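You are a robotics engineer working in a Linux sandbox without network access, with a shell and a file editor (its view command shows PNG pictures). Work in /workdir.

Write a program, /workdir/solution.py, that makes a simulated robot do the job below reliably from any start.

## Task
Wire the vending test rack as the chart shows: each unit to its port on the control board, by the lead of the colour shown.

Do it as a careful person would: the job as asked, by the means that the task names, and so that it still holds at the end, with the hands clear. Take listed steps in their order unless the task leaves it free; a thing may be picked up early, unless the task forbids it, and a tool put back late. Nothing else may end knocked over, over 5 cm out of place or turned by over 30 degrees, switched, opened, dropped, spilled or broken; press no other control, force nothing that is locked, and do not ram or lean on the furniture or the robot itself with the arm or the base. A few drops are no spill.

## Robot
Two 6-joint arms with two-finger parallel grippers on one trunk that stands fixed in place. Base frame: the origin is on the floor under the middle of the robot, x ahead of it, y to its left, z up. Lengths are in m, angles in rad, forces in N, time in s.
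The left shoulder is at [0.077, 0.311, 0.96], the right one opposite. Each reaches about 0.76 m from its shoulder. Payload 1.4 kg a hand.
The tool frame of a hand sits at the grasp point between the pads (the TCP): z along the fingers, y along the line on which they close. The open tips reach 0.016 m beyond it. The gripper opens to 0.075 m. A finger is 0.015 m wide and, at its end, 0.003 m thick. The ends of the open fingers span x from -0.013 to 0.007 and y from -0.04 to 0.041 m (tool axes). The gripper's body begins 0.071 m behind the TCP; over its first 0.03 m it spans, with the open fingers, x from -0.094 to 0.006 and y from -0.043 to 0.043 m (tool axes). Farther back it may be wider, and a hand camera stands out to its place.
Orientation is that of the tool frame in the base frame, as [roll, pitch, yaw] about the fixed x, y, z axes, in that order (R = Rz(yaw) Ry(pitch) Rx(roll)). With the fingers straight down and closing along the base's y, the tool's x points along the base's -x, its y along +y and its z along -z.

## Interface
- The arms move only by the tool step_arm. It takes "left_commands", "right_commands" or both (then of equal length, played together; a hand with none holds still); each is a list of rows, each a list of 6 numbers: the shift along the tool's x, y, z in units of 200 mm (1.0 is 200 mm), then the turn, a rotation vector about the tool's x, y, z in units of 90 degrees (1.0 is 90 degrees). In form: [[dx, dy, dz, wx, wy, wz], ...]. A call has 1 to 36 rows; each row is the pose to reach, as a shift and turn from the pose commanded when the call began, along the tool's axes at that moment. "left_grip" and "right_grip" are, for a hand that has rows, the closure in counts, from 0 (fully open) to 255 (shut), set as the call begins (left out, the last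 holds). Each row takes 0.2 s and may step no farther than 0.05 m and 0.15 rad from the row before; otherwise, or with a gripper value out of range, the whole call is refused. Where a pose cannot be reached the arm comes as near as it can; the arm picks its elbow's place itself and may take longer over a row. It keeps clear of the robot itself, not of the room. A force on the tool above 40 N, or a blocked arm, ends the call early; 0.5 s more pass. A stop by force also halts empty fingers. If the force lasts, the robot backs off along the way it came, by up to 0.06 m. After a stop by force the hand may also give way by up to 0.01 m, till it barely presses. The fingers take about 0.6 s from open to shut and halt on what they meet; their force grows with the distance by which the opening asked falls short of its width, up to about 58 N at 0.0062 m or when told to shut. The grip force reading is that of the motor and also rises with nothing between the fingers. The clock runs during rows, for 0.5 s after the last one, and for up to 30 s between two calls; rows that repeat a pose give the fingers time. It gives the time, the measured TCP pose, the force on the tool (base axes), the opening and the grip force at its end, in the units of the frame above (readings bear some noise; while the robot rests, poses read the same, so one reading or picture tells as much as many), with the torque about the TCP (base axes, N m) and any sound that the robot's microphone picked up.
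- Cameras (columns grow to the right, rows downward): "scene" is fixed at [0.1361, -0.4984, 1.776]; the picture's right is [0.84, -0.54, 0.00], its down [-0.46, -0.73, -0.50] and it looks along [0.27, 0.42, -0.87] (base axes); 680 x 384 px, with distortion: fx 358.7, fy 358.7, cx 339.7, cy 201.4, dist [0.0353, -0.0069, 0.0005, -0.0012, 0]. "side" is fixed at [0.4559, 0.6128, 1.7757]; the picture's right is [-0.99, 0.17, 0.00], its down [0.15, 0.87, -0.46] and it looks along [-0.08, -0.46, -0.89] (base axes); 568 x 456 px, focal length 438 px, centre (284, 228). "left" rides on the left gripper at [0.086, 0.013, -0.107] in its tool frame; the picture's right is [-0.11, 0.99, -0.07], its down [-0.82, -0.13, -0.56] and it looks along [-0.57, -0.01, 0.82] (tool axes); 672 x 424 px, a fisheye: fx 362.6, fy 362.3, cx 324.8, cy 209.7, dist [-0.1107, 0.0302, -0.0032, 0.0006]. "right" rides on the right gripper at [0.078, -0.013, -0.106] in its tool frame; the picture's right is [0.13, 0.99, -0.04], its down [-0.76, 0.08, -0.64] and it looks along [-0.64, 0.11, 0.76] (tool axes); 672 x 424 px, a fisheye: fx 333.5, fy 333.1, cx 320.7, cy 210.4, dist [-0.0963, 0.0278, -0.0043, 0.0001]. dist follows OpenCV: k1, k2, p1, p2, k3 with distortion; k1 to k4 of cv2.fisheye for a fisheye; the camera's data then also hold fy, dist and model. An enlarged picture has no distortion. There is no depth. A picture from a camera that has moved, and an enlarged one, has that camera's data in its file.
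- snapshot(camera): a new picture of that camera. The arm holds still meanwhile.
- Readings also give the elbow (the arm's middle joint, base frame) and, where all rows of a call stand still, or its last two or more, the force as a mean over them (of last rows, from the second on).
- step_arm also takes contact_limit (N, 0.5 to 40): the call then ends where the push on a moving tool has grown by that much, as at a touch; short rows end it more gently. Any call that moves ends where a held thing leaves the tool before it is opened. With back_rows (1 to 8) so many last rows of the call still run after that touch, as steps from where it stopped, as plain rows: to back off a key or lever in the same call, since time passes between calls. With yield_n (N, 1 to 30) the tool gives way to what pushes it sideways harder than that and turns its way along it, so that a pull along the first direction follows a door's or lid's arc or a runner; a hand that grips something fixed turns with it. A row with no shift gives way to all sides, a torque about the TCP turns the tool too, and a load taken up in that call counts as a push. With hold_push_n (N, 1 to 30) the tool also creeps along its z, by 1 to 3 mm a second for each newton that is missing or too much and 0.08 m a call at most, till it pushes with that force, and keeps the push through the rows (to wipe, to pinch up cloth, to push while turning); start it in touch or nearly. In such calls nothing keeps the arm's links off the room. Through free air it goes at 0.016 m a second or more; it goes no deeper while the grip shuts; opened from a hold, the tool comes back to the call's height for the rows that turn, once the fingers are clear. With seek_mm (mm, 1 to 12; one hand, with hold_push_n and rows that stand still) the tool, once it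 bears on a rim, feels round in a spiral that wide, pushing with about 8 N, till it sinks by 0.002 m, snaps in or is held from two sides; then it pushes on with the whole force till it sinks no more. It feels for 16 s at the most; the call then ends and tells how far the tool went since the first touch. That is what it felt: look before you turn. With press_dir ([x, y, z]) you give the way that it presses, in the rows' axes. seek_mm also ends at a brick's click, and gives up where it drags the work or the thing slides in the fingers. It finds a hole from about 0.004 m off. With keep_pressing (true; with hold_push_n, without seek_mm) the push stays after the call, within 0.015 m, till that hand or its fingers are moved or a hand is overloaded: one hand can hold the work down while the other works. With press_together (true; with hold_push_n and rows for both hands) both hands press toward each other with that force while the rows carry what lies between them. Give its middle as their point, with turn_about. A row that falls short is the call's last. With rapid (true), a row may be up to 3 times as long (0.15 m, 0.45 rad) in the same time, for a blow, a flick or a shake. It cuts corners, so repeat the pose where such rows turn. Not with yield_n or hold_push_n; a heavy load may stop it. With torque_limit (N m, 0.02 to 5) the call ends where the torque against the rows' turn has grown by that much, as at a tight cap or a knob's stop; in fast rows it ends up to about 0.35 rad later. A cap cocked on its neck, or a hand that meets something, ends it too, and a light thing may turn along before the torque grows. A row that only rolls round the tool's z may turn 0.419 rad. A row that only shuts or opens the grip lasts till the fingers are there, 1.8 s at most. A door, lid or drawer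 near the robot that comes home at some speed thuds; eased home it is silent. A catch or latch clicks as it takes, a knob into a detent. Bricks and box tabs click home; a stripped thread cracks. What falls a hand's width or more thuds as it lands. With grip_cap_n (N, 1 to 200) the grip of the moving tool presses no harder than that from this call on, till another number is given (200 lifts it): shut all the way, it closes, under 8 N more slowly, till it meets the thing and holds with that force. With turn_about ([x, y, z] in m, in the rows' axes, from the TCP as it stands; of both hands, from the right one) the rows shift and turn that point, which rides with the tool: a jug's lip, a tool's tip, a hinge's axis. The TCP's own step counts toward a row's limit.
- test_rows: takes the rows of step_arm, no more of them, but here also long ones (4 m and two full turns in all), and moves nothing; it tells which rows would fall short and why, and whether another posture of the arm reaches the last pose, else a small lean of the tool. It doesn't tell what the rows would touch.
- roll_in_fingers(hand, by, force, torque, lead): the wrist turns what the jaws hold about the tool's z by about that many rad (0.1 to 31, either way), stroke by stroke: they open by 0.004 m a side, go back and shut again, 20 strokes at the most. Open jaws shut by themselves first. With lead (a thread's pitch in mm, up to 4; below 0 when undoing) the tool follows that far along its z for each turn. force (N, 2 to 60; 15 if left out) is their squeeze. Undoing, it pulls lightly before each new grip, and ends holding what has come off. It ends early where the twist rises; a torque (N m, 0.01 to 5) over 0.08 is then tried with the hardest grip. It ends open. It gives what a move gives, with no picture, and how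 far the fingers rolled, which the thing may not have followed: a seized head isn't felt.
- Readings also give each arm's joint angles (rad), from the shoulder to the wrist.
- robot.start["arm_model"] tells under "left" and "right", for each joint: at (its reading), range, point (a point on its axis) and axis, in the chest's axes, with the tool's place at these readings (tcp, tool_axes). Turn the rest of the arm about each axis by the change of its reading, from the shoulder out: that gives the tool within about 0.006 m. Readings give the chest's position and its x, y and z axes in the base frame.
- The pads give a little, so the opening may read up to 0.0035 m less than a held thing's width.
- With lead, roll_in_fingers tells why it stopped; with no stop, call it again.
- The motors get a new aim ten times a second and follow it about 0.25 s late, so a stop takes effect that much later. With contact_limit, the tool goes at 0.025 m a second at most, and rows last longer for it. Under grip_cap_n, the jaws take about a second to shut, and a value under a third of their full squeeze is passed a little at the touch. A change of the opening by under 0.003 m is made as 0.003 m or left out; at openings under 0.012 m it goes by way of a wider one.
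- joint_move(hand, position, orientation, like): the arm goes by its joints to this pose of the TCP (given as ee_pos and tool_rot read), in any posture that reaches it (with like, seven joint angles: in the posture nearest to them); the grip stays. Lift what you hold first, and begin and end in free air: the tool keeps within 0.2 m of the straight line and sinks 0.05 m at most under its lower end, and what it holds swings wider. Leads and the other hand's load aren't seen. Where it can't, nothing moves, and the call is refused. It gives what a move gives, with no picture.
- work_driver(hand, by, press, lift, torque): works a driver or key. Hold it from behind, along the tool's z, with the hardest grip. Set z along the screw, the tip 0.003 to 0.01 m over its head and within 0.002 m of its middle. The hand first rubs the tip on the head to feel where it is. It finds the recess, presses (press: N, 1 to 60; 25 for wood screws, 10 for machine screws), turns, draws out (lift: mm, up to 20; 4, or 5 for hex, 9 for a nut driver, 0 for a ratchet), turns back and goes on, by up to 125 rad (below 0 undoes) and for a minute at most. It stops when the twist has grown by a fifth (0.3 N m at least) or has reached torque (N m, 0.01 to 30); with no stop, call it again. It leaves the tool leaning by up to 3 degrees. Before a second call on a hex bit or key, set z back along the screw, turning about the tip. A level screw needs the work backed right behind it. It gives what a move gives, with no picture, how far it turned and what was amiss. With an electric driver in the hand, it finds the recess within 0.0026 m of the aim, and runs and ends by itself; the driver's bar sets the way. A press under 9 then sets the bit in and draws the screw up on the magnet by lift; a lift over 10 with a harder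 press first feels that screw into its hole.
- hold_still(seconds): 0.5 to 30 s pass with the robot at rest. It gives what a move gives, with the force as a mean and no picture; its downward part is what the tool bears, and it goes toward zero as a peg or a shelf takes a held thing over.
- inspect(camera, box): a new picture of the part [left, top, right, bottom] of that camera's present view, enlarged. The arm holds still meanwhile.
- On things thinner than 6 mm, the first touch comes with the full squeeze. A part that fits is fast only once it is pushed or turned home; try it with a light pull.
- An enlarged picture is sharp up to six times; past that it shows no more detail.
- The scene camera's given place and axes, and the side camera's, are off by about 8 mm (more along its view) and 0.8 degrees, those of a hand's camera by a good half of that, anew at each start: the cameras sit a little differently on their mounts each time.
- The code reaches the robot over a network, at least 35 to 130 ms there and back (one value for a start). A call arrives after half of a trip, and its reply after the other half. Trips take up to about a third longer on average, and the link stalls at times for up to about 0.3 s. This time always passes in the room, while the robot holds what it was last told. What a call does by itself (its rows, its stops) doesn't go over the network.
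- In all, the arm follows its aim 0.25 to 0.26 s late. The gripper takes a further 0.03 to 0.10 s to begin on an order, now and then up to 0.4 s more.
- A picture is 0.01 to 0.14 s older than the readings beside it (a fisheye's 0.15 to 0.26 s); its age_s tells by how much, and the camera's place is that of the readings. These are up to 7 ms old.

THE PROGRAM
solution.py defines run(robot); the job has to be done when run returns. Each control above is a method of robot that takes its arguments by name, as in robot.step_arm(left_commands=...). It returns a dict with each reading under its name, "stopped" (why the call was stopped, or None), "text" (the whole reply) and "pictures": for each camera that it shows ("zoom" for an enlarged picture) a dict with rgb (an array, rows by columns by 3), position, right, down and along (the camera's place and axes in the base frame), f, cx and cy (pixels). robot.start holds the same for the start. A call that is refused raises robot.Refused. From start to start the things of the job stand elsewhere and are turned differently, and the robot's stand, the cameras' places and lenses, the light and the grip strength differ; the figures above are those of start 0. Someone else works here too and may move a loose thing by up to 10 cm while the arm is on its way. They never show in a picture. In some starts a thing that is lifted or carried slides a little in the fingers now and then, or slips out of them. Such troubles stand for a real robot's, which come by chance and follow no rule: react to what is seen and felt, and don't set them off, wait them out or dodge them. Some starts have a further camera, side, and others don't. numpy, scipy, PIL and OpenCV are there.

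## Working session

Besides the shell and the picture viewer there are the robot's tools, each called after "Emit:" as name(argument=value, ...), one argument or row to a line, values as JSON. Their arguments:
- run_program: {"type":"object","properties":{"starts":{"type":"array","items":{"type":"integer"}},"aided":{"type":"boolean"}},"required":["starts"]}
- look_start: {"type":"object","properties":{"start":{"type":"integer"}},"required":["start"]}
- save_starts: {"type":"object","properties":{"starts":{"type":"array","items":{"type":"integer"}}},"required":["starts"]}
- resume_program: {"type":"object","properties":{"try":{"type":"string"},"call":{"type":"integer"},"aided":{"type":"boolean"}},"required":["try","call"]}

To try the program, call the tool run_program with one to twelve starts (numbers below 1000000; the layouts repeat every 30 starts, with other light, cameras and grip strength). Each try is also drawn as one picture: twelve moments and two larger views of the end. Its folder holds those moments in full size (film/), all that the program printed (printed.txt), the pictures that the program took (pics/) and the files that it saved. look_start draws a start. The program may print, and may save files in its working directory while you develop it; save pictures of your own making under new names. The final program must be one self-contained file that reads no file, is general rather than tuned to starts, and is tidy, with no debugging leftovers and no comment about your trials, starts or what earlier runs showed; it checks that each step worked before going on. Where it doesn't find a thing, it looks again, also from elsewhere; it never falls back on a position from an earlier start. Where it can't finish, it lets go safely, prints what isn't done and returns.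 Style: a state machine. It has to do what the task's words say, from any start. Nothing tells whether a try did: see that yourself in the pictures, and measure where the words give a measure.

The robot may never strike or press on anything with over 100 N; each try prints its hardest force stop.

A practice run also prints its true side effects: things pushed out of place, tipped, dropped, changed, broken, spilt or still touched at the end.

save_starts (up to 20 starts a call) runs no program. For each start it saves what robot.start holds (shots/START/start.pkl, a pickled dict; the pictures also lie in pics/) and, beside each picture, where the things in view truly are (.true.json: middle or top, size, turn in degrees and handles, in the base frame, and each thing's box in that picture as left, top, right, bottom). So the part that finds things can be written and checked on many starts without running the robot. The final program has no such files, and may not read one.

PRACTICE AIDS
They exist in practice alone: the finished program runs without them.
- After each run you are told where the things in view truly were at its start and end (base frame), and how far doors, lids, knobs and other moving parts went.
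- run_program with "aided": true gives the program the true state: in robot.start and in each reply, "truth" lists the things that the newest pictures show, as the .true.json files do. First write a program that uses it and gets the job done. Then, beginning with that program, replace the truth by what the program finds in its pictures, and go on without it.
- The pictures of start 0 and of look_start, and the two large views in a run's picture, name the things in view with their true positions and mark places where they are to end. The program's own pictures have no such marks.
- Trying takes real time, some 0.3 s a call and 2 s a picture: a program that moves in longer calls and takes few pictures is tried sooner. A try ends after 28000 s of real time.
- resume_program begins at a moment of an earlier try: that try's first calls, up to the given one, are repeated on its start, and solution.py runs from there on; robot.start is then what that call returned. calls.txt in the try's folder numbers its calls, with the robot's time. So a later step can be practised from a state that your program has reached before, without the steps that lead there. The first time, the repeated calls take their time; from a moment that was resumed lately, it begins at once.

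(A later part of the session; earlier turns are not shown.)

```bash
cd /workdir && cat dev/p8_job.py
```

```text
# ---------------------------------------------------------------------------------------------- the job

# Poses of the left hand as (x, y, z, heading, lean); the right hand mirrors them.
FIRST_SIGHTS = ((0.38, 0.1, 0.94, 0, 28), (0.3, 0.15, 0.97, -10, 35), (0.44, 0.1, 0.97, -15, 30))
RACK_SIGHTS = ((-0.1, 0, 0.13, 0, 38), (-0.09, 0.13, 0.12, -10, 38), (-0.1, 0.28, 0.17, -30, 25),
               (0.04, 0.44, 0.16, 0, 15), (0.02, 0.42, 0.16, 0, 15), (-0.09, 0.14, 0.24, -5, 15))
CHART_SIGHTS = ((-0.07, 0.03, 0.32, 0, 55), (-0.1, 0.12, 0.36, -10, 50), (-0.04, -0.03, 0.34, -5, 45))
LOOKOUTS = (((-0.06, 0.15, 0.25, 0, 5), (-0.1, 0.13, 0)), ((0.04, 0.33, 0.25, 0, 25), (0.15, 0.36, 0)),
            ((0.04, 0.48, 0.25, -10, 25), (0.1, 0.46, 0)), ((-0.03, 0.3, 0.24, -10, 12), (-0.07, 0.29, 0)),
            ((0.1, 0.33, 0.26, -65, 20), (0.15, 0.29, 0)), ((-0.05, 0.03, 0.2, -20, 20), (-0.09, 0.03, 0)),
            ((0.2, 0.3, 0.36, 0, 25), (0.38, 0.3, 0)))
SOCKET_SIGHTS = ((-0.035, 0, 0.13, 32), (-0.03, 0.04, 0.16, 20), (-0.045, -0.04, 0.12, 36))
SEARCH = 0.0015 * np.array([(0, 0), (0, 0), (0, 1), (0, -1), (1, 0), (-1, 0)])
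YAWS = np.array([0, -12, 12, -24, 24, -35, 35, -45, 45])
CABLE_GRASPS = ((0.012, (20, 30, 40, 46), (0, -15, 15, -28, 28)),
                (0.008, (20, 30, *range(38, 49, 2)), range(-56, 57, 4)))
SWING_OUT = np.array([(-0.034, -0.012, 0), (-0.023, 0.015, 0), (-0.02, 0.045, 0), (-0.037, 0.07, 0)])
DRAW_IN = np.array([(-0.09, 0.016, 0), (-0.11, -0.04, 0), (-0.14, -0.1, 0)])
BESIDE_RACK = 0.42
CABLE_PINCH = 0.0009
EASY_REACH = 0.59
FLEX = 0.00022
HOME_WITHIN = 0.0026
PICKS_PER_LEAD = 20
TIPPINGS_PER_LEAD = 8


class Lead:
    def __init__(self, unit_name, colour, port):
        self.unit, self.colour, self.port = unit_name, colour, port
        self.shape = ROUND if port in ROUND_SOCKETS else FLAT
        self.span = SOCKETS[unit_name] - SOCKETS[port]
        self.picks = self.tippings = self.falls = 0
        self.caught, self.propped, self.hangs_free = False, False, True


class Job:
    """The state machine. Each state does one step, checks it and returns the next state."""

    def __init__(self, robot):
        self.scene = Scene()
        self.hands = [Hand(robot, name, self.scene) for name in ("left", "right")]
        self.hands[1].partner, self.hands[0].partner = self.hands
        self.hand = self.hands[0]
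        self.leads = []
        self.lead = self.socket = self.grasp = self.goal = self.deferred = None
        self.misses, self.drift, self.ways_to_tip = 0, 0, []
        self.latched, self.standing_out, self.reviewed = set(), set(), set()
        self.repushes = dict.fromkeys(SOCKETS, 0)

    def use(self, hand):
        hand.partner.park()
        self.hand = hand
        return hand

    def own_hand(self):
        return self.hands[SOCKETS[self.lead.unit] < 0]

    def inserter(self, socket):
        """The hand on the lead's side, unless it would have to stretch to this socket and the other is nearer."""
        own, place = self.own_hand(), seat(socket)[:3, 3]
        return own if own.stretch(place) < max(EASY_REACH, own.partner.stretch(place)) else own.partner

    def open_sockets(self, lead):
        return [socket for socket in (lead.port, lead.unit) if socket not in self.scene.filled]

    def calibrate(self):
        """Finds the rack with each hand, and from several sights of it how the arm and its camera truly stand."""
        for hand in self.hands:
            self.use(hand)
            sights, views = [], []
            for group in (FIRST_SIGHTS, RACK_SIGHTS):
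                for sight in group:
                    hand.move(hand.mirrored(*sight), rest=1)
                    views.append(hand.picture([0, -0.2], 1.0))
                    rack = find_rack(views[-1])
                    if rack is not None:
                        sights.append((hand.angles, inv(rack) @ views[-1].camera))
                    if sights and group is FIRST_SIGHTS:
                        break
                if group is RACK_SIGHTS:
                    hand.centre_camera(views)
                if not sights or not hand.calibrate(sights):
                    return self.finish
        return self.study_chart

    def study_chart(self):
        for hand, sight in itertools.product(self.hands[::-1], CHART_SIGHTS):
            self.use(hand).travel(hand.mirrored(*sight))
            view = hand.look(np.array([0.2, 0, 0.12]), 0.8)
            self.scene.chart = find_chart(view)
            rows = None if self.scene.chart is None else read_chart(view, self.scene.chart)
            if rows:
                self.leads = sorted((Lead(*row) for row in rows), key=lambda lead: abs(lead.span))
                return self.survey
        return self.finish

    def look_out(self, lookout):
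        self.hand.travel(self.hand.mirrored(*lookout[0]), width=OPEN)
        return self.hand.look(np.multiply(lookout[1], [1, self.hand.side, 1]), 0.85)

    def survey(self):
        views = []
        for hand in self.hands[::-1]:
            self.use(hand)
            views += [self.look_out(lookout) for lookout in LOOKOUTS[:3]]
        self.scene.table_middle[:2], self.scene.table_radius = find_table(views)
        for lead in self.leads:
            found = [hit for view in views for hit in find_plugs(view, lead.colour, lead.shape, self.scene)]
            self.scene.loose[lead.colour] = [plug for plug, sureness in distinct(found)[:2] if sureness > SURE]
        return self.choose_lead

    def choose_lead(self):
        """Goes on with the first lead that is not done. When none is left, every plug gets a last look."""
        for self.lead in self.leads:
            if self.open_sockets(self.lead) and self.lead.picks < PICKS_PER_LEAD:
                self.lead.picks += 1
                self.use(self.own_hand())
                return self.locate
        for self.socket in sorted(self.scene.filled - self.reviewed, key=SOCKETS.get):
            self.lead = next(lead for lead in self.leads if self.socket in (lead.port, lead.unit))
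            self.use(self.inserter(self.socket))
            self.reviewed.add(self.socket)
            return self.check
        return self.finish

    def lookouts_near(self, plugs):
        middle = np.mean([plug[:3, 3] for plug in plugs], 0) * [1, self.hand.side, 1]
        return sorted(LOOKOUTS, key=lambda lookout: norm(middle - lookout[1]))

    def locate(self):
        """Finds the lead's loose plugs, looking first where they were last."""
        hand, lead, scene = self.hand, self.lead, self.scene
        wanted, found = len(self.open_sockets(lead)), []
        hand.overlook_rack()
        for lookout in self.lookouts_near(scene.loose[lead.colour] or [seat(lead.unit)]):
            for hit in find_plugs(self.look_out(lookout), lead.colour, lead.shape, scene)[:4]:
                if len(found) < wanted and len(distinct(found + [hit])) > len(found):
                    hit = hit if hit[1] > SURE + 0.1 else hand.confirm(lead, hit[0])
                    found = distinct(found + [hit]) if hit[1] > SURE else found
            if len(found) == wanted:
                break
        scene.loose[lead.colour] = [plug for plug, _ in found]
        lead.hangs_free &= len(found) == wanted
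        if found:
            return self.plan_drag if lead.caught else self.plan
        lead.picks += 3
        return self.plan_unplugging if wanted == 1 else self.choose_lead

    def pairs(self):
        """The loose plugs, each with the socket that leaves the cable uncrossed, in the order of work."""
        lead, plugs, sockets = self.lead, self.scene.loose[self.lead.colour], self.open_sockets(self.lead)
        leftward = np.cross(UP, sum(plug[:3, 0] for plug in plugs))
        pairs = list(zip(sorted(plugs, key=lambda plug: np.sign(lead.span) * plug[:3, 3] @ leftward), sockets))
        short_of_unit = sum(plug[1, 3] - SOCKETS[socket] for plug, socket in pairs) * lead.span < 0
        return pairs[::-1] if short_of_unit and all(map(in_front, plugs)) else pairs

    def stages(self, plug, socket, reverse=False):
        """Poses before the rack, the best first, in which to lay a plug down for a better grasp."""
        side, lead = self.hand.side, self.lead
        y = SOCKETS[socket] if in_front(plug) else side * (0.245 if socket == lead.port else 0.315)
        outward = np.sign(lead.span) * (1 if socket == lead.unit else -1)
        unwound = wrap(heading_of(plug) - outward) + outward
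        heading = wrap(unwound / 2 + np.pi) if reverse else side * 0.25 * (not in_front(plug))
        return [level([-0.07, y + short, PLUG_HEIGHT], np.clip(heading, -most * DEG, most * DEG))
                for most in (180, 95) for short in (0, 0.07 * side)]

    def adopt(self, hand, plug, width, leans, yaws, goals, tilts=(0, -13, 13)):
        """Takes up the best of these grasps as the next one. False if none will do."""
        planned = hand.plan_grasp(plug, width, leans, yaws, goals, tilts)
        if planned:
            self.grasp, self.goal = planned
            self.use(hand)
        return bool(planned)

    def plan(self):
        """Picks the plug to take next and where it goes: to a socket if it can, else to a better place."""
        hand, width, pairs = self.hand, self.lead.shape.width, self.pairs()
        leans = (30, 20, 40, 10, 47, 0, -10)
        gathered, all_seen = all(in_front(plug) for plug, _ in pairs), len(pairs) == len(self.open_sockets(self.lead))
        for plug, self.socket in pairs:
            inserter, stages = self.inserter(self.socket), self.stages(plug, self.socket)
            in_turn = all_seen if gathered else inserter is hand and plug is pairs[0][0]
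            if in_turn and self.adopt(inserter, plug, width, (40, 43, 37), YAWS[:5], [seat(self.socket)]):
                return self.pick
            self.socket = None
            staged = all_seen and norm((plug - stages[0])[:2, 3]) < 0.025 and abs(heading_of(plug)) < 25 * DEG
            if not staged and self.adopt(hand, plug, width, leans, YAWS, stages):
                return self.pick
        for plug, socket in pairs:
            if self.adopt(hand, plug, width, leans, YAWS + 180, self.stages(plug, socket, reverse=True)):
                return self.pick
        return self.plan_drag

    def drag_goals(self, spot, plug):
        """Where a spot on the cable has to go, so that its plug comes to lie in the open and within reach."""
        hand, (x, y), heading = self.hand, spot[:2, 3], heading_of(spot)
        if in_front(plug):
            place = [x - 0.1 - plug[0, 3], y - 0.02 * hand.side, 0.012]
        else:
            nearer = max(0.06, hand.stretch(plug[:3, 3]) - 0.57)
            place = [max(0.02, x - nearer), hand.side * np.clip(abs(y), 0.4, 0.44), 0.012]
        return [level(place, heading - turn) for turn in (np.clip(heading_of(plug) / 2, -0.4, 0.4), heading / 2)]

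    def plan_drag(self):
        """Picks a spot to grip the cable: near a plug that cannot be grasped, or near the corner that holds it."""
        hand, lead, scene = self.hand, self.lead, self.scene
        plugs, spots = scene.loose[lead.colour], []
        views = [self.look_out(lookout) for lookout in self.lookouts_near(plugs)[:5]]
        for plug in plugs:
            cable = trace_cable(views, lead.colour, plug, scene)
            for index in range(4, min(48, len(cable) - 2), 2):
                along = cable[index - 2] - cable[index + 2]
                spot = level(cable[index] + 0.0015 * UP, wrap(2 * np.arctan2(along[1], along[0])) / 2)
                distance = norm(cable[index] - [-0.04, 0.29 * hand.side, 0]) if lead.caught else 0.005 * index
                if not scene.under_cable(cable[index], but=(lead.port, lead.unit)):
                    spots.append((distance + 0.03 * len(hand.failed_near(spot)), spot, plug))
        spots.sort(key=lambda ranked: ranked[0])
        rounds_foot = lead.caught and any(in_front(spot) and abs(spot[1, 3]) < FOOT_Y for _, spot, _ in spots)
        for (width, leans, yaws), (_, spot, plug) in itertools.product(CABLE_GRASPS, spots):
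            if self.adopt(hand, spot, width, leans, yaws, self.drag_goals(spot, plug), tilts=[0]):
                return self.plan_prop if rounds_foot and not lead.propped else self.drag
        return self.sweep if len(self.open_sockets(lead)) == 2 else self.plan_unplugging

    def outer_plug(self):
        return max(self.scene.loose[self.lead.colour], key=lambda plug: self.hand.side * plug[1, 3])

    def plan_prop(self):
        """The cable runs round a front foot. Before it can be dragged out, that end of the rack needs a prop."""
        side, self.deferred = self.hand.side, (self.grasp, self.goal)
        props = [level([0.06, 0.319 * side, PLUG_HEIGHT], -side * turn * DEG) for turn in (90, 82, 75)]
        if self.adopt(self.hand, self.outer_plug(), self.lead.shape.width, (43, 40, 46), YAWS, props):
            return self.pick
        return self.drag

    def sweep(self):
        """Nothing can be gripped as it lies. One fingertip swings a plug out from behind the rack, or draws
        a cable in from the table's rim."""
        hand, lead = self.hand, self.lead
        lead.picks += 1
        plug = min(self.scene.loose[lead.colour], key=lambda plug: abs(abs(plug[1, 3]) - BESIDE_RACK))
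        stroke = SWING_OUT if abs(plug[1, 3]) < BESIDE_RACK else DRAW_IN
        if not lead.caught:
            hand.stroke_table(apply(plug, stroke * [1, hand.side, 0]) * [1, 1, 0])
        lead.caught = False
        return self.choose_lead

    def plan_unplugging(self):
        """The last plug hangs over the table's edge or is out of reach: the lead has to be lifted by its first."""
        lead = self.lead
        if lead.picks >= PICKS_PER_LEAD - 1:
            return self.choose_lead
        self.socket = lead.port if lead.port in self.scene.filled else lead.unit
        self.grasp = Grasp(seat(self.socket), np.eye(4), hold_at(40 * DEG), lead.shape.width + 0.013)
        return self.regrip

    def drag(self):
        """Draws the lead into the open by its cable, keeping low if it has to pass under a propped foot."""
        hand, grasp = self.hand, self.grasp
        hand.travel(shifted(grasp.tool(), 0.03 * UP), width=grasp.opening)
        if not hand.settle(shifted(grasp.tool(), 0.004 * UP), 0.005):
            return self.withdraw
        hand.drive([hand.loaded(shifted(grasp.tool(), -0.003 * UP), grasp.plug[:3, 3], -2 * UP)] * 2)
        hand.grip(CABLE_PINCH)
        if hand.width > CABLE_PINCH + 0.0002:
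            self.lead.caught = False
        else:
            hand.failed_grasps.append(grasp.tool())
        self.ways_to_tip = [1, -1, 1] if grasp.plug[0, 3] < 0.03 else [-1, 1, -1]
        lifted, end = shifted(grasp.tool(), 0.02 * UP), shifted(self.goal @ grasp.hold, 0.015 * UP)
        outward = (end - lifted)[1, 3] * LEFT
        if self.lead.propped:
            hand.pull(*[hand.within_reach(shifted(lifted, share * outward - 0.014 * UP)) for share in (0, 1)])
< truncated lines 274-296 >
..., and grips it."""
        hand, lead, grasp = self.hand, self.lead, self.grasp
        rest = [plug for plug in self.scene.loose[lead.colour] if plug is not grasp.plug]
        hand.travel(shifted(grasp.tool(), 0.045 * UP), width=grasp.opening)
        for height, reach, within in ((0.018, 0.015, 0.01), (0, 0.006, 0.0022)):
            plug, sureness = hand.confirm(lead, grasp.plug, reach)
            if sureness > LIKELY and plug[:3, 0] @ grasp.plug[:3, 0] < 0:
                self.scene.loose[lead.colour] = rest + [plug]
                lead.picks += 1
                return self.plan if sureness > SURE and lead.picks < PICKS_PER_LEAD else self.withdraw
            if sureness > (LIKELY if norm((plug - grasp.plug)[:2, 3]) < reach / 2 else SURE + 0.05):
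                hand.refit(grasp, plug)
            elif height and not hand.failed_near(grasp.plug):
                return self.withdraw
            if height and not hand.solve([grasp.tool()], 0)[1][0]:
                return self.plan_drag
            if not hand.settle(shifted(grasp.tool(), height * UP), within):
                return self.withdraw
        hand.grip(0)
        hand.hold, hand.askew = grasp.hold, abs(grasp.twist[1, 0]) > 0.5
        if not hand.has_plug(lead.shape):
            return self.withdraw
        hand.move(shifted(hand.aim, 0.03 * UP - 0.008 * hand.held[:3, 0]), step=0.015)
        if not hand.has_plug(lead.shape):
            return self.withdraw
        self.scene.loose[lead.colour] = rest
        if lead.caught:
            return self.prop
        is_outer = any(hand.side * (grasp.plug - other)[1, 3] > 0 for other in rest)
        self.misses = self.drift = 0
        self.ways_to_tip = [-1] if is_outer and not lead.tippings else [-1, 1, -1]
        in_the_open = in_front(grasp.plug) and lead.hangs_free
        return self.carry if in_the_open or len(self.open_sockets(lead)) == 1 else self.hoist

    def withdraw(self):
        """Gives up a grasp, so that another is tried next."""
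        self.hand.failed_grasps.append(self.grasp.tool())
        self.hand.let_go(0.05 * UP)
        return self.choose_lead

    def hoist(self):
        """Lifts the lead till it hangs free."""
        hand, side = self.hand, self.hand.side
        x, y = hand.held[:2, 3] * [1, side]
        halfway = level([x - 0.03, side * (y + 0.02), 0.2], heading_of(hand.held) / 2) @ hold_at(40 * DEG)
        top = hand.aloft(np.clip(x, 0, 0.16), np.clip(y, 0.41, 0.46))
        return self.land if hand.pull(shifted(hand.aim, 0.1 * UP), hand.within_reach(halfway), top) else self.free

    def land(self):
        """Takes the hanging lead round the rack's end and lands its other plug in front."""
        hand, y = self.hand, 0.24 if self.socket else 0.28
        if not hand.has_plug(self.lead.shape):
            return self.recover
        x = -0.015 if self.lead.falls else -0.055 if abs(self.goal[1, 3]) > y + 0.03 else -0.04
        lowered = hand.within_reach(pose([x, hand.side * y, 0.24]) @ hold_at(40 * DEG))
        if (hand.move(hand.aloft(0.06, 0.41), hand.aloft(-0.02, 0.37), hand.aloft(-0.02, y), step=0.02, rest=5)
                or hand.move(lowered, step=0.012)):
            return self.recover
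        self.scene.loose[self.lead.colour], self.lead.hangs_free = [], True
        return self.carry

    def free(self):
        """The cable is caught under the rack: the other hand tips the rack while this one draws the lead out."""
        hand, lead, side, by_cable = self.hand, self.lead, self.hand.side, self.hand.hold is None
        lead.hangs_free = False
        if not self.ways_to_tip or lead.tippings >= TIPPINGS_PER_LEAD or not (by_cable or hand.has_plug(lead.shape)):
            return self.put_back
        way = self.ways_to_tip.pop()
        slack = shifted(self.grasp.tool(), [-0.005, 0, 0.015 if by_cable else 0.035])
        if len(self.ways_to_tip) < 2 and lead.tippings:
            slack[:2, 3] = 0.1 if by_cable and way < 0 else np.clip(slack[0, 3] - 0.03, 0.03, 0.1), 0.38 * side
            hand.pull(*hand.way_to(hand.within_reach(slack)))
        else:
            hand.pull(slack)
        lead.tippings += 1
        hand.partner.tip_rack(way)
        height, strain = (0.06, FIRM_STRAIN) if by_cable and way > 0 else (slack[2, 3], LIGHT_STRAIN)
        hand.pull(hand.within_reach(pose([min(slack[0, 3], 0.2), 0.47 * side, height], slack[:3, :3])), strain=strain)
        length = max(norm(hand.tool[:3, 3] - [0.1, 0.3 * side, 0]), 0.17 * by_cable)
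        rising = [np.clip(slack[0, 3], 0.05, 0.13), (0.3 + 0.6 * length) * side, max(0.8 * length, 0.06)]
        free = hand.pull(hand.within_reach(pose(rising, slack[:3, :3])))
        free = free and (by_cable or hand.pull(hand.aloft(0.13, 0.43)) and hand.has_plug(lead.shape))
        hand.partner.lower_rack()
        if not free:
            return self.free
        lead.caught = False
        return self.set_aside if by_cable else self.land

    def prop(self):
        """Rests the rack's end on the held plug, which keeps both feet there off the table."""
        hand, under, outward = self.hand, self.goal, 0.03 * self.hand.side * LEFT
        self.goal = shifted(under, outward)
        if not hand.pull(*hand.way_to(shifted(self.goal, 0.015 * UP) @ hand.hold)):
            return self.put_back
        if not hand.measure_hold(self.lead) or not hand.can_insert():
            return self.lay_down
        hand.partner.tip_rack(-1, LONG_STROKE)
        hand.settle(self.goal @ hand.hold, 0.002)
        self.lead.propped = hand.settle(under @ hand.hold, 0.002)
        hand.partner.lower_rack()
        hand.let_go(outward + 0.01 * UP)
        self.grasp, self.goal = self.deferred
        return self.drag if self.lead.propped else self.choose_lead

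    def put_back(self):
        self.hand.pull(shifted(self.grasp.tool(), 0.03 * UP), shifted(self.grasp.tool(), 0.003 * UP))
        self.hand.let_go(0.05 * UP)
        self.lead.picks += 1
        self.lead.caught = True
        return self.choose_lead

    def carry(self):
        """Brings the plug to its goal. A thud tells that the other plug has gone over the table's edge."""
        hand, shape = self.hand, self.lead.shape
        offset = -(shape.nose + 0.012) * AHEAD if self.socket else 0.03 * UP
        hand.thuds = 0
        hand.travel(shifted(self.goal, offset + 0.015 * (UP - AHEAD)) @ hand.hold, step=0.02)
        if not hand.has_plug(shape) or self.socket and not hand.sight_rack():
            return self.recover
        if hand.thuds and not self.socket and len(self.open_sockets(self.lead)) == 2 and self.lead.falls < 2:
            self.lead.falls, self.ways_to_tip = self.lead.falls + 1, []
            return self.hoist
        hand.measure_hold(self.lead)
        hand.correct(shifted(self.goal, offset) @ hand.hold)
        return self.align if self.socket else self.lay_down

    def lay_down(self):
        hand = self.hand
        hand.correct(shifted(self.goal, 0.002 * UP) @ hand.hold)
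        self.scene.loose[self.lead.colour].append(hand.held)
        hand.let_go(0.05 * UP)
        return self.choose_lead

    def recover(self):
        """Puts down what is left in the fingers, to take it anew. If a twist in the cable has stood the plug on
        edge, the cable is stretched out."""
        hand, lead = self.hand, self.lead
        hand.hold = hold_at(35 * DEG)
        self.socket, self.goal = None, pose([-0.07, np.clip(hand.tool[1, 3], -0.3, 0.3), PLUG_HEIGHT])
        hand.travel(shifted(self.goal, 0.03 * UP) @ hand.hold, step=0.02)
        if hand.has_plug(lead.shape) and hand.width < lead.shape.width - 0.003:
            outward = np.sign(self.goal[1, 3] - SOCKETS[lead.port] - lead.span / 2)
            place = self.goal[:3, 3] + [-0.01, 0.12 * outward, 0.03]
            poses = [level(place, outward * turn * DEG) @ hand.hold for turn in (45, 25, 0)]
            hand.pull(hand.first_reached(poses, 0.03))
            self.goal = shifted(hand.aim @ inv(hand.hold), -0.03 * UP)
        return self.lay_down

    def align(self):
        """Brings the plug's tip just before the socket, a little to one side or another after a miss."""
        hand, shape = self.hand, self.lead.shape
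        if self.misses >= len(SEARCH) or not hand.measure_hold(self.lead) or not hand.can_insert():
            return self.recover
        self.goal = shifted(seat(self.socket), np.r_[0, SEARCH[self.misses] - 0.6 * self.drift] + 0.0006 * UP)
        for gap in (0.007, 0.004, 0.003, 0.0025, 0.002):
            hand.correct(shifted(self.goal, -(shape.nose + gap) * AHEAD) @ hand.hold)
            if hand.lag > 0.025 or not hand.sight_rack():
                return self.recover
            if gap < 0.005 and norm((apply(hand.held, shape.tip) - self.goal[:3, 3])[1:]) < 0.0011:
                return self.enter
        return self.back_out

    def depth(self):
        """How far the held plug's nose is in its socket."""
        return apply(self.hand.held, self.lead.shape.tip)[0]

    def press(self, force, sideways=0.0):
        along = self.hand.held[0, 3] - self.goal[0, 3] + 0.002 * (force > 0)
        return self.hand.press(shifted(self.goal, along * AHEAD), force, sideways)

    def enter(self):
        hand, shape = self.hand, self.lead.shape
        hand.snaps = 0
        hand.correct(shifted(self.goal, (0.002 - shape.nose) * AHEAD) @ hand.hold, step=0.003)
        for force in (3, 6, 9):
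            self.press(force)
            if force > 3 and hand.sight_rack() and self.depth() > 0.002:
                return self.push
        self.drift = np.clip(apply(hand.held, shape.tip) - self.goal[:3, 3], -0.003, 0.003)[1:]
        self.press(0)
        return self.back_out

    def back_out(self):
        hand = self.hand
        self.misses += 1
        for force in (-4, -8, -12):
            if self.depth() > 0.003:
                self.press(force)
        hand.move(shifted(self.goal, -(self.lead.shape.nose + 0.013) * AHEAD) @ hand.hold, rest=1)
        return self.align

    def push(self):
        """Pushes harder and harder, at last with a wiggle, till the plug snaps in. If the rack gives way first,
        later pushes bear down more."""
        hand, nose, scene = self.hand, self.lead.shape.nose, self.scene
        for force in range(10, 23 + 2 * self.repushes[self.socket], 2):
            wiggle = 2 * (force > 14) * (-1) ** (force // 2)
            if hand.snaps or self.press(force, wiggle):
                break
            if not hand.snaps and self.depth() > nose + 0.003 + FLEX * force:
                scene.sliding_force = max(scene.sliding_force - 2.5, SLIDING_FORCE - 5)
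                break
        self.press(3)
        if hand.snaps:
            self.latched.add(self.socket)
        elif self.socket not in self.latched and hand.sight_rack() and self.depth() < nose - 0.002:
            return self.back_out
        self.press(-2)
        self.press(0)
        hand.let_go([-0.015, 0, 0.04])
        return self.check

    def look_at_socket(self, lead, socket):
        """The pose of the plug in this socket, or None if none is seen there from any of three places."""
        hand = self.hand
        for x, y, z, lean in SOCKET_SIGHTS:
            hand.travel(hand.within_reach(pose([x, SOCKETS[socket] + y, z], tool_axes(0, lean * DEG))), rest=1)
            plug = hand.in_socket(lead, socket) if hand.sight_rack() else None
            if plug is not None:
                return plug
        return None

    def check(self):
        """Looks whether the plug is home. One that stands out or has not snapped in is pushed again."""
        lead, socket = self.lead, self.socket
        plug = self.look_at_socket(lead, socket)
        self.scene.filled.discard(socket)
        self.standing_out.discard(socket)
        if plug is None and socket in self.reviewed:
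            self.latched.discard(socket)
            self.reviewed.discard(socket)
        if plug is not None:
            if plug[0, 3] < -BODY_HALF - HOME_WITHIN:
                self.standing_out.add(socket)
            if socket not in self.latched - self.standing_out and self.repushes[socket] < 3:
                self.repushes[socket] += 1
                self.grasp = Grasp(pose(plug[:3, 3]), np.eye(4), hold_at(40 * DEG), lead.shape.width + 0.013)
                return self.regrip
        if plug is not None or socket in self.latched:
            self.scene.filled.add(socket)
        return self.choose_lead

    def regrip(self):
        hand, grasp = self.hand, self.grasp
        hand.travel(shifted(grasp.tool(), [-0.012, 0, 0.03]), width=grasp.opening)
        for height in (0.012, 0, 0):
            if not hand.sight_rack():
                return self.check
            hand.correct(shifted(grasp.tool(), height * UP))
        hand.grip(0)
        if not hand.has_plug(self.lead.shape):
            hand.let_go([-0.015, 0, 0.04])
            return self.check
        hand.hold, hand.snaps = inv(grasp.plug) @ hand.tool, 0
        self.goal, self.misses, self.drift = seat(self.socket), 0, 0
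        return self.unplug if self.socket in self.scene.filled else self.push

    def unplug(self):
        hand, nose = self.hand, self.lead.shape.nose
        for force in range(4, 27, 2):
            if self.press(-force) or self.depth() < nose - 0.005 - FLEX * force:
                break
        self.press(-3)
        if not hand.sight_rack() or self.depth() > 0.004:
            self.press(0)
            hand.let_go([-0.015, 0, 0.04])
            return self.check
        hand.move(shifted(self.grasp.tool(), -0.05 * AHEAD), step=0.02)
        self.scene.filled.discard(self.socket)
        self.latched.discard(self.socket)
        self.goal = self.grasp.plug = self.stages(self.goal, self.socket)[0]
        self.socket, self.ways_to_tip = None, []
        return self.hoist

    def give_up(self):
        """After a call that the robot has refused: sets the rack and a held plug down."""
        with contextlib.suppress(self.hand.robot.Refused):
            self.hand.partner.lower_rack()
            if self.hand.hold is not None:
                self.recover()()
        return self.finish

    def finish(self):
        for hand in self.hands:
            with contextlib.suppress(hand.robot.Refused):
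                hand.park()
        if not self.leads:
            print("Nothing is wired: the rack or its chart could not be made out.")
        for lead in self.leads:
            for socket in (lead.port, lead.unit):
                if socket not in self.scene.filled - self.standing_out:
                    print(f"Not done: the {lead.colour} lead is not home in {socket}.")


def in_front(plug):
    return plug[0, 3] < -0.015 and abs(plug[1, 3]) < 0.34


def run(robot):
    job = Job(robot)
    state = job.calibrate
    while state:
        try:
            state = state()
        except robot.Refused as refusal:
            print(f"The robot refused a call: {refusal}")
            state = job.give_up
```

```bash
cd /workdir && sed -n 270,300p dev/p8_job.py; cat dev/p7_hand.py
```

```text
        lifted, end = shifted(grasp.tool(), 0.02 * UP), shifted(self.goal @ grasp.hold, 0.015 * UP)
        outward = (end - lifted)[1, 3] * LEFT
        if self.lead.propped:
            hand.pull(*[hand.within_reach(shifted(lifted, share * outward - 0.014 * UP)) for share in (0, 1)])
            return self.unprop
        follows = hand.pull(lifted, hand.within_reach(shifted(lifted, 0.8 * outward)), end)
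        return self.set_aside if follows else self.free

    def unprop(self):
        """Draws the cable past the front foot and then, with the rack tipped off its prop, the whole lead out."""
        hand = self.hand
        near, far = (hand.within_reach(pose([0.07, y * hand.side, z], hand.aim[:3, :3]))
                     for y, z in ((0.43, hand.aim[2, 3]), (0.55, 0.03)))
        hand.pull(near)
        hand.partner.tip_rack(-1, LONG_STROKE)
        hand.pull(far)
        hand.partner.lower_rack()
        self.lead.propped = False
        return self.set_aside

    def set_aside(self):
        self.hand.pull(self.hand.within_reach(self.goal @ self.grasp.hold))
        self.hand.let_go(0.05 * UP)
        return self.choose_lead

    def pick(self):
        """Comes down on the plug in stages, looking where it lies each time, and grips it."""
        hand, lead, grasp = self.hand, self.lead, self.grasp
        rest = [plug for plug in self.scene.loose[lead.colour] if plug is not grasp.plug]
        hand.travel(shifted(grasp.tool(), 0.045 * UP), width=grasp.opening)
        for height, reach, within in ((0.018, 0.015, 0.01), (0, 0.006, 0.0022)):
# ---------------------------------------------------------------------------------------------- what a hand can do

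HOIST_HEIGHT = 0.45
LIGHT_STRAIN, FIRM_STRAIN = 0.028, 0.055
SHORT_STROKE, LONG_STROKE = 0.011, 0.035
OVERVIEWS = ((-0.07, 0.16, 0.2, 0, 22), (-0.09, 0.05, 0.16, -10, 35), (-0.12, 0.24, 0.24, -20, 25))


def hold_at(lean):
    """The hand's pose against a plug that it holds by the rear of the body, with the fingertips off the table."""
    return pose([-0.016 * np.sin(lean), 0, 0.016 * np.cos(lean) - 0.0013], tool_axes(0, lean))


def twisted(yaw, tilt):
    """The offset of a grasp that is askew to its plug. The jaws will turn the plug, so they take it deeper."""
    askew = abs(np.sin(yaw))
    deeper = [0.005 * ramp(askew, 0.45, 0.75), 0, -0.0025 * ramp(askew, 0.3, 0.55)]
    return pose(rotation=rot(UP * yaw) @ rot(AHEAD * tilt)) @ pose(deeper)


class Grasp:
    def __init__(self, plug, twist, hold, opening):
        self.plug, self.twist, self.hold, self.opening, self.pitch = plug, twist, hold, opening, 0.0

    def tool(self):
        plug = level(self.plug[:3, 3], heading_of(self.plug)) @ pose(rotation=rot(LEFT * self.pitch))
        return plug @ self.twist @ self.hold


class Hand(Arm):
    """An arm that knows the scene and keeps clear of it."""

    def __init__(self, robot, name, scene):
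        super().__init__(robot, name)
        self.scene = scene
        self.hold = self.off_rack = None
        self.askew, self.failed_grasps = False, []

    @property
    def held(self):
        return self.tool @ inv(self.hold)

    def mirrored(self, x, y, z, heading, lean):
        """A pose given for the left hand (angles in degrees), as this hand takes it on its own side."""
        return self.within_reach(pose([x, self.side * y, z], tool_axes(self.side * heading * DEG, lean * DEG)))

    def way_to(self, target):
        """Waypoints to a pose that rise as far as it takes to pass over what is in the way."""
        ends, ways = np.array([self.aim, target]), []
        gaps = self.scene.room(self, ends, self.width)
        for height in (0, 0.08, 0.12, 0.16, 0.2, 0.25, 0.3):
            raised = [self.within_reach(shifted(T, UP * max(0, height - T[2, 3]))) for T in ends]
            poses = np.array(route([ends[0], *raised, target], 0.015))
            from_ends = norm(poses[:, None, :3, 3] - ends[:, :3, 3])
            wanted = np.minimum(0.025, (gaps - 0.003 + 0.1 * from_ends).min(1))
            ways.append((min(0, (self.scene.room(self, poses, self.width) - wanted).min()), [*raised, target]))
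            if ways[-1][0] == 0:
                break
        return max(ways, key=lambda way: way[0])[1]

    def travel(self, target, step=0.04, **options):
        for _ in range(2):
            self.move(*self.way_to(target), step=step, **options)
            if self.command_known:
                break
            self.restate()

    def park(self):
        place = self.base @ pose([0.28, 0.45 * self.side, 1.0], tool_axes(0, 20 * DEG))
        if norm(np.r_[difference(self.aim, place)]) > 0.05:
            self.travel(place)

    def sight_rack(self):
        """Places the hand against the rack anew. As the rack may have slid, all else is shifted alike in its frame."""
        rack = track_rack(self.look(np.array([0, np.clip(self.tool[1, 3], -0.22, 0.21), SOCKET_HEIGHT]), 0.75))
        if rack is None:
            rack = find_rack(self.picture([0, -0.2], 1.0))
        if rack is None:
            return False
        assumed, seen = self.tool[:3, 3], apply(inv(rack), self.tool[:3, 3])
        change = level([*seen[:2], assumed[2]], -heading_of(rack)) @ pose(-assumed)
        self.scene.carry_over(change)
        self.partner.base = change @ self.partner.base
        self.base = shifted(change @ self.base, (seen - assumed)[2] * UP)
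        return True

    def overlook_rack(self):
        for sight in OVERVIEWS:
            self.travel(self.mirrored(*sight), width=OPEN, rest=1)
            if self.sight_rack():
                return True
        return False

    def close_up(self, plug):
        distance = norm(plug[:3, 3] - (self.tool @ self.mount)[:3, 3])
        return self.look(plug[:3, 3], np.clip(0.04 / distance, 0.16, 0.3))

    def confirm(self, lead, plug, reach=0.015):
        """A closer look at a plug that should lie about here. Gives its pose and how sure that is."""
        guesses = [level([*plug[:2, 3], PLUG_HEIGHT], heading_of(plug) + turn * DEG) for turn in (0, -15, 15)]
        return lying_plug(self.close_up(plug), lead.colour, lead.shape, guesses, reach)

    def plan_grasp(self, plug, width, leans, yaws, goals, tilts):
        """The best grasp on a plug with which the hand can bring it to a goal (the earlier ones are preferred),
        and that goal; or None. Grasps like those that have failed are shunned."""
        holds, others = np.array([hold_at(lean * DEG) for lean in leans]), self.scene.others(plug)
        ends = (np.array(goals) @ holds[:, None]).reshape(-1, 4, 4)
        served = (self.solve(ends)[1] & (self.scene.room(self, ends, width) > 0.001)).reshape(len(holds), -1)
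        choices = np.array(list(itertools.product(np.flatnonzero(served.any(1)), yaws, tilts)))
        if not len(choices):
            return None
        for opening in width + np.array([0.022, 0.013]):
            grasps = [Grasp(plug, twisted(yaw * DEG, tilt * DEG), holds[k], opening) for k, yaw, tilt in choices]
            tools = np.array([grasp.tool() for grasp in grasps])
            room = np.min([self.scene.room(self, [shifted(T, UP * rise) for T in tools], opening, others)
                           for rise in (0, 0.03, 0.06)], 0)
            goal = served.argmax(1)[choices[:, 0]]
            askew = np.abs(wrap(2 * choices[:, 1] * DEG)) / 2 + np.abs(choices[:, 2]) * DEG
            cost = 0.1 * choices[:, 0] + askew + 0.3 * goal + 2 * (np.abs(choices[:, 1]) > 90)
            cost = cost - 80 * np.minimum(room, 0.014) + 0.5 * ~self.solve(tools, 0.1)[1]
            for failed in self.failed_near(plug):
                cost += np.exp(-(norm(rotvec(tools[:, :3, :3] @ failed[:3, :3].T)) / 0.2) ** 2)
            cost[(room < 0.004) | ~self.solve(tools, 0.045)[1]] = np.inf
            if np.isfinite(cost.min()):
                return grasps[np.argmin(cost)], goals[goal[np.argmin(cost)]]
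        return None

    def refit(self, grasp, plug):
        """Fits a grasp to where its plug is now seen, following the plug's pitch as far as there is room."""
        grasp.plug = plug
        for grasp.pitch in np.linspace(-np.arcsin(plug[2, 0]), 0, 5):
            if self.scene.room(self, [grasp.tool()], grasp.opening)[0] > 0.003 and self.solve([grasp.tool()])[1][0]:
                break

    def failed_near(self, plug):
        return [tool for tool in self.failed_grasps if norm((tool - plug)[:2, 3]) < 0.02]

    def has_plug(self, shape):
        """By the opening. Taken askew, a plug may be held corner to corner."""
        return 0.0105 < self.width < np.hypot(shape.width, 2 * BODY_HALF * self.askew) + 0.0015

    def measure_hold(self, lead):
        """Looks how the plug sits in the fingers. False if it is not seen there."""
        if not self.has_plug(lead.shape):
            return False
        view = self.close_up(self.held)
        plug, score = held_plug(view, lead.colour, lead.shape, self.held)
        if score < 0.42 or filling(view, lead.colour, lead.shape, plug) < 0.25:
            return False
        self.hold = inv(plug) @ self.tool
        return True

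    def can_insert(self):
        """The plug sits so that fingers, gripper and camera stay clear when it goes home."""
        return self.hold[0, 3] < -0.003 and 31 * DEG < np.arcsin(self.hold[0, 2]) < 54 * DEG

    def pull(self, *waypoints, strain=LIGHT_STRAIN):
        """Draws a lead along in short stages. False, with the cable eased, as soon as it holds the hand back."""
        eased = self.aim
        for stage in route([self.aim, *waypoints], 0.03):
            if self.move(stage, step=0.025) or self.lag > strain:
                self.move(eased, step=0.025)
                return False
            eased = stage if self.lag < LIGHT_STRAIN else eased
        return True

    def press(self, plug, force, sideways=0.0):
        """Pushes the held plug ahead with this force. Bearing down as well keeps the rack's ends from sliding,
        and the arm's aim near the hand."""
        too_much = force * (0.5 + 0.5 * abs(plug[1, 3]) / FOOT_Y) - self.scene.sliding_force
        least = max(0.1 * force * (force > 9) + 0.25 * min(force, 0), too_much / FOOT_FRICTION)
        for down in np.arange(least, least + 13):
            angles = self.loaded(plug @ self.hold, plug[:3, 3] + BODY_HALF * AHEAD, [force, sideways, -down])
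            if norm((self.true_pose(angles)[0] - self.tool)[:3, 3]) < 0.16 or down > 0.55 * force:
                break
        return self.drive([(self.command + angles) / 2, angles, angles])

    def stroke_table(self, places):
        """Runs the inner fingertip of the open hand over the table through these places, if there is room.
        On its side the hand reaches farther."""
        places = [T[:3, 3] for T in [pose(places[0]), *route([pose(place) for place in places], 0.01)]]
        tip = np.array([0.006, -self.side * OPEN / 2, 0.016])
        for tilt, least_lean in ((0, 22), (50, 7), (60, 7), (70, 1)):
            turns = np.array(list(itertools.product(range(-105, 106, 3), range(least_lean, 47, 3), [self.side * tilt])))
            turned = np.array([pose(rotation=tool_axes(*turn)) @ pose(-tip) for turn in turns * DEG])
            paths = np.array([pose(place) for place in places]) @ turned[:, None]
            poses = paths.reshape(-1, 4, 4)
            room = (self.scene.room(self, poses, OPEN) * self.solve(poses, 0.045)[1]).reshape(len(paths), -1).min(1)
            if room.max() > 0.002:
                path = paths[np.argmax(room)]
                self.travel(shifted(path[0], 0.03 * UP), width=OPEN)
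                if self.settle(shifted(path[0], 0.004 * UP), 0.003):
                    self.drive([self.loaded(T, place, -2 * UP) for T, place in zip(path, places)])
                self.move(shifted(self.aim, 0.05 * UP), step=0.02)
                return

    def first_reached(self, poses, margin):
        reached = self.solve(poses, margin)[1]
        return poses[np.argmax(reached) if reached.any() else -1]

    def tip_rack(self, way, stroke=SHORT_STROKE):
        """Pushes a unit's face up and away with one pad (1), or draws it nearer by its top's rear edge (-1),
        till two of the rack's feet are just off the table."""
        if way > 0:
            contact, width, gap, most = np.array([0.003, OPEN / 2 * -self.side, 0.016]), OPEN, -0.02, 25
            touches = [pose(FRONT_TOPS[self.name], tool_axes(-self.side * np.pi / 2, 0, self.side * lean * DEG))
                       for lean in (32, 38, 44)]
        else:
            contact, width, gap, most = np.array([0.006, 0, -0.012]), 0.012, 0.012, 31
            touches = [pose(REAR_TOPS[self.name], tool_axes(0, lean * DEG, 30 * DEG)) for lean in range(14, 45, 3)]
        self.off_rack = self.first_reached([shifted(T, gap * AHEAD) @ pose(-contact) for T in touches], 0.12)
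        upward = 0.55 if way > 0 else min(0.3, np.tan(36 * DEG - np.arcsin(self.off_rack[0, 2])))
        self.travel(shifted(self.off_rack, 0.04 * UP), width=width)
        self.move(self.off_rack, shifted(self.off_rack, -1.5 * gap * AHEAD), step=0.012, rest=1)
        touch = shifted(self.off_rack, (self.tool - self.off_rack)[0, 3] * AHEAD)
        force, gone = 6.0, 0.0
        while True:
            tipped = np.clip(gone - 0.0004 * force, 0, 0.045)
            enough = tipped > stroke or force > most or norm(difference(self.tool, self.aim)[1]) > 0.56
            push = (1 - tipped / 0.075 - 0.05 * enough) * np.array([way * force, 0, min(upward * force, force - 5)])
            target = shifted(touch, [way * (gone + 0.002), 0, min(0.7 * tipped, 0.0085 + 0.2 * stroke)])
            if self.drive([self.loaded(target, apply(target, contact), push)]) or enough:
                return
            before, gone = gone, way * (apply(self.tool, contact) - apply(touch, contact))[0]
            force += gone - before < 0.002

    def lower_rack(self):
        if self.off_rack is not None:
            self.drive(np.linspace(self.command, self.solve([self.off_rack], 0.01)[0][0], 18))
            self.off_rack = None
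            self.move(shifted(self.aim, 0.06 * UP), step=0.02)
            self.overlook_rack()
            self.park()

    def aloft(self, x, y):
        """A pose high over this place on the hand's own side, leant forward as far as it takes to reach it."""
        poses = [pose([x, self.side * y, HOIST_HEIGHT]) @ hold_at(lean * DEG) for lean in range(40, 71, 5)]
        return self.within_reach(self.first_reached(poses, 0.03))

    def in_socket(self, lead, socket):
        """The pose of this lead's plug in a socket, or None if none is seen there."""
        view, home = self.close_up(seat(socket)), seat(socket)
        guesses = [shifted(home, -AHEAD * out) for out in (0, 0.004, 0.008)]
        score, plug = match_plug(view, lead.colour, lead.shape, guesses, 0.003)
        plug, support = fit_plug(view, lead.colour, lead.shape, plug, home, np.r_[0.01, 0.001, 1e-4, [0.02] * 3])
        return plug if min(score, support) > 0.3 and filling(view, lead.colour, lead.shape, plug) > 0.4 else None

    def let_go(self, retreat):
        self.grip(min(OPEN, self.width + 0.014))
        self.hold, self.askew = None, False
        self.move(shifted(self.aim, retreat), step=0.015, rest=1)
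```

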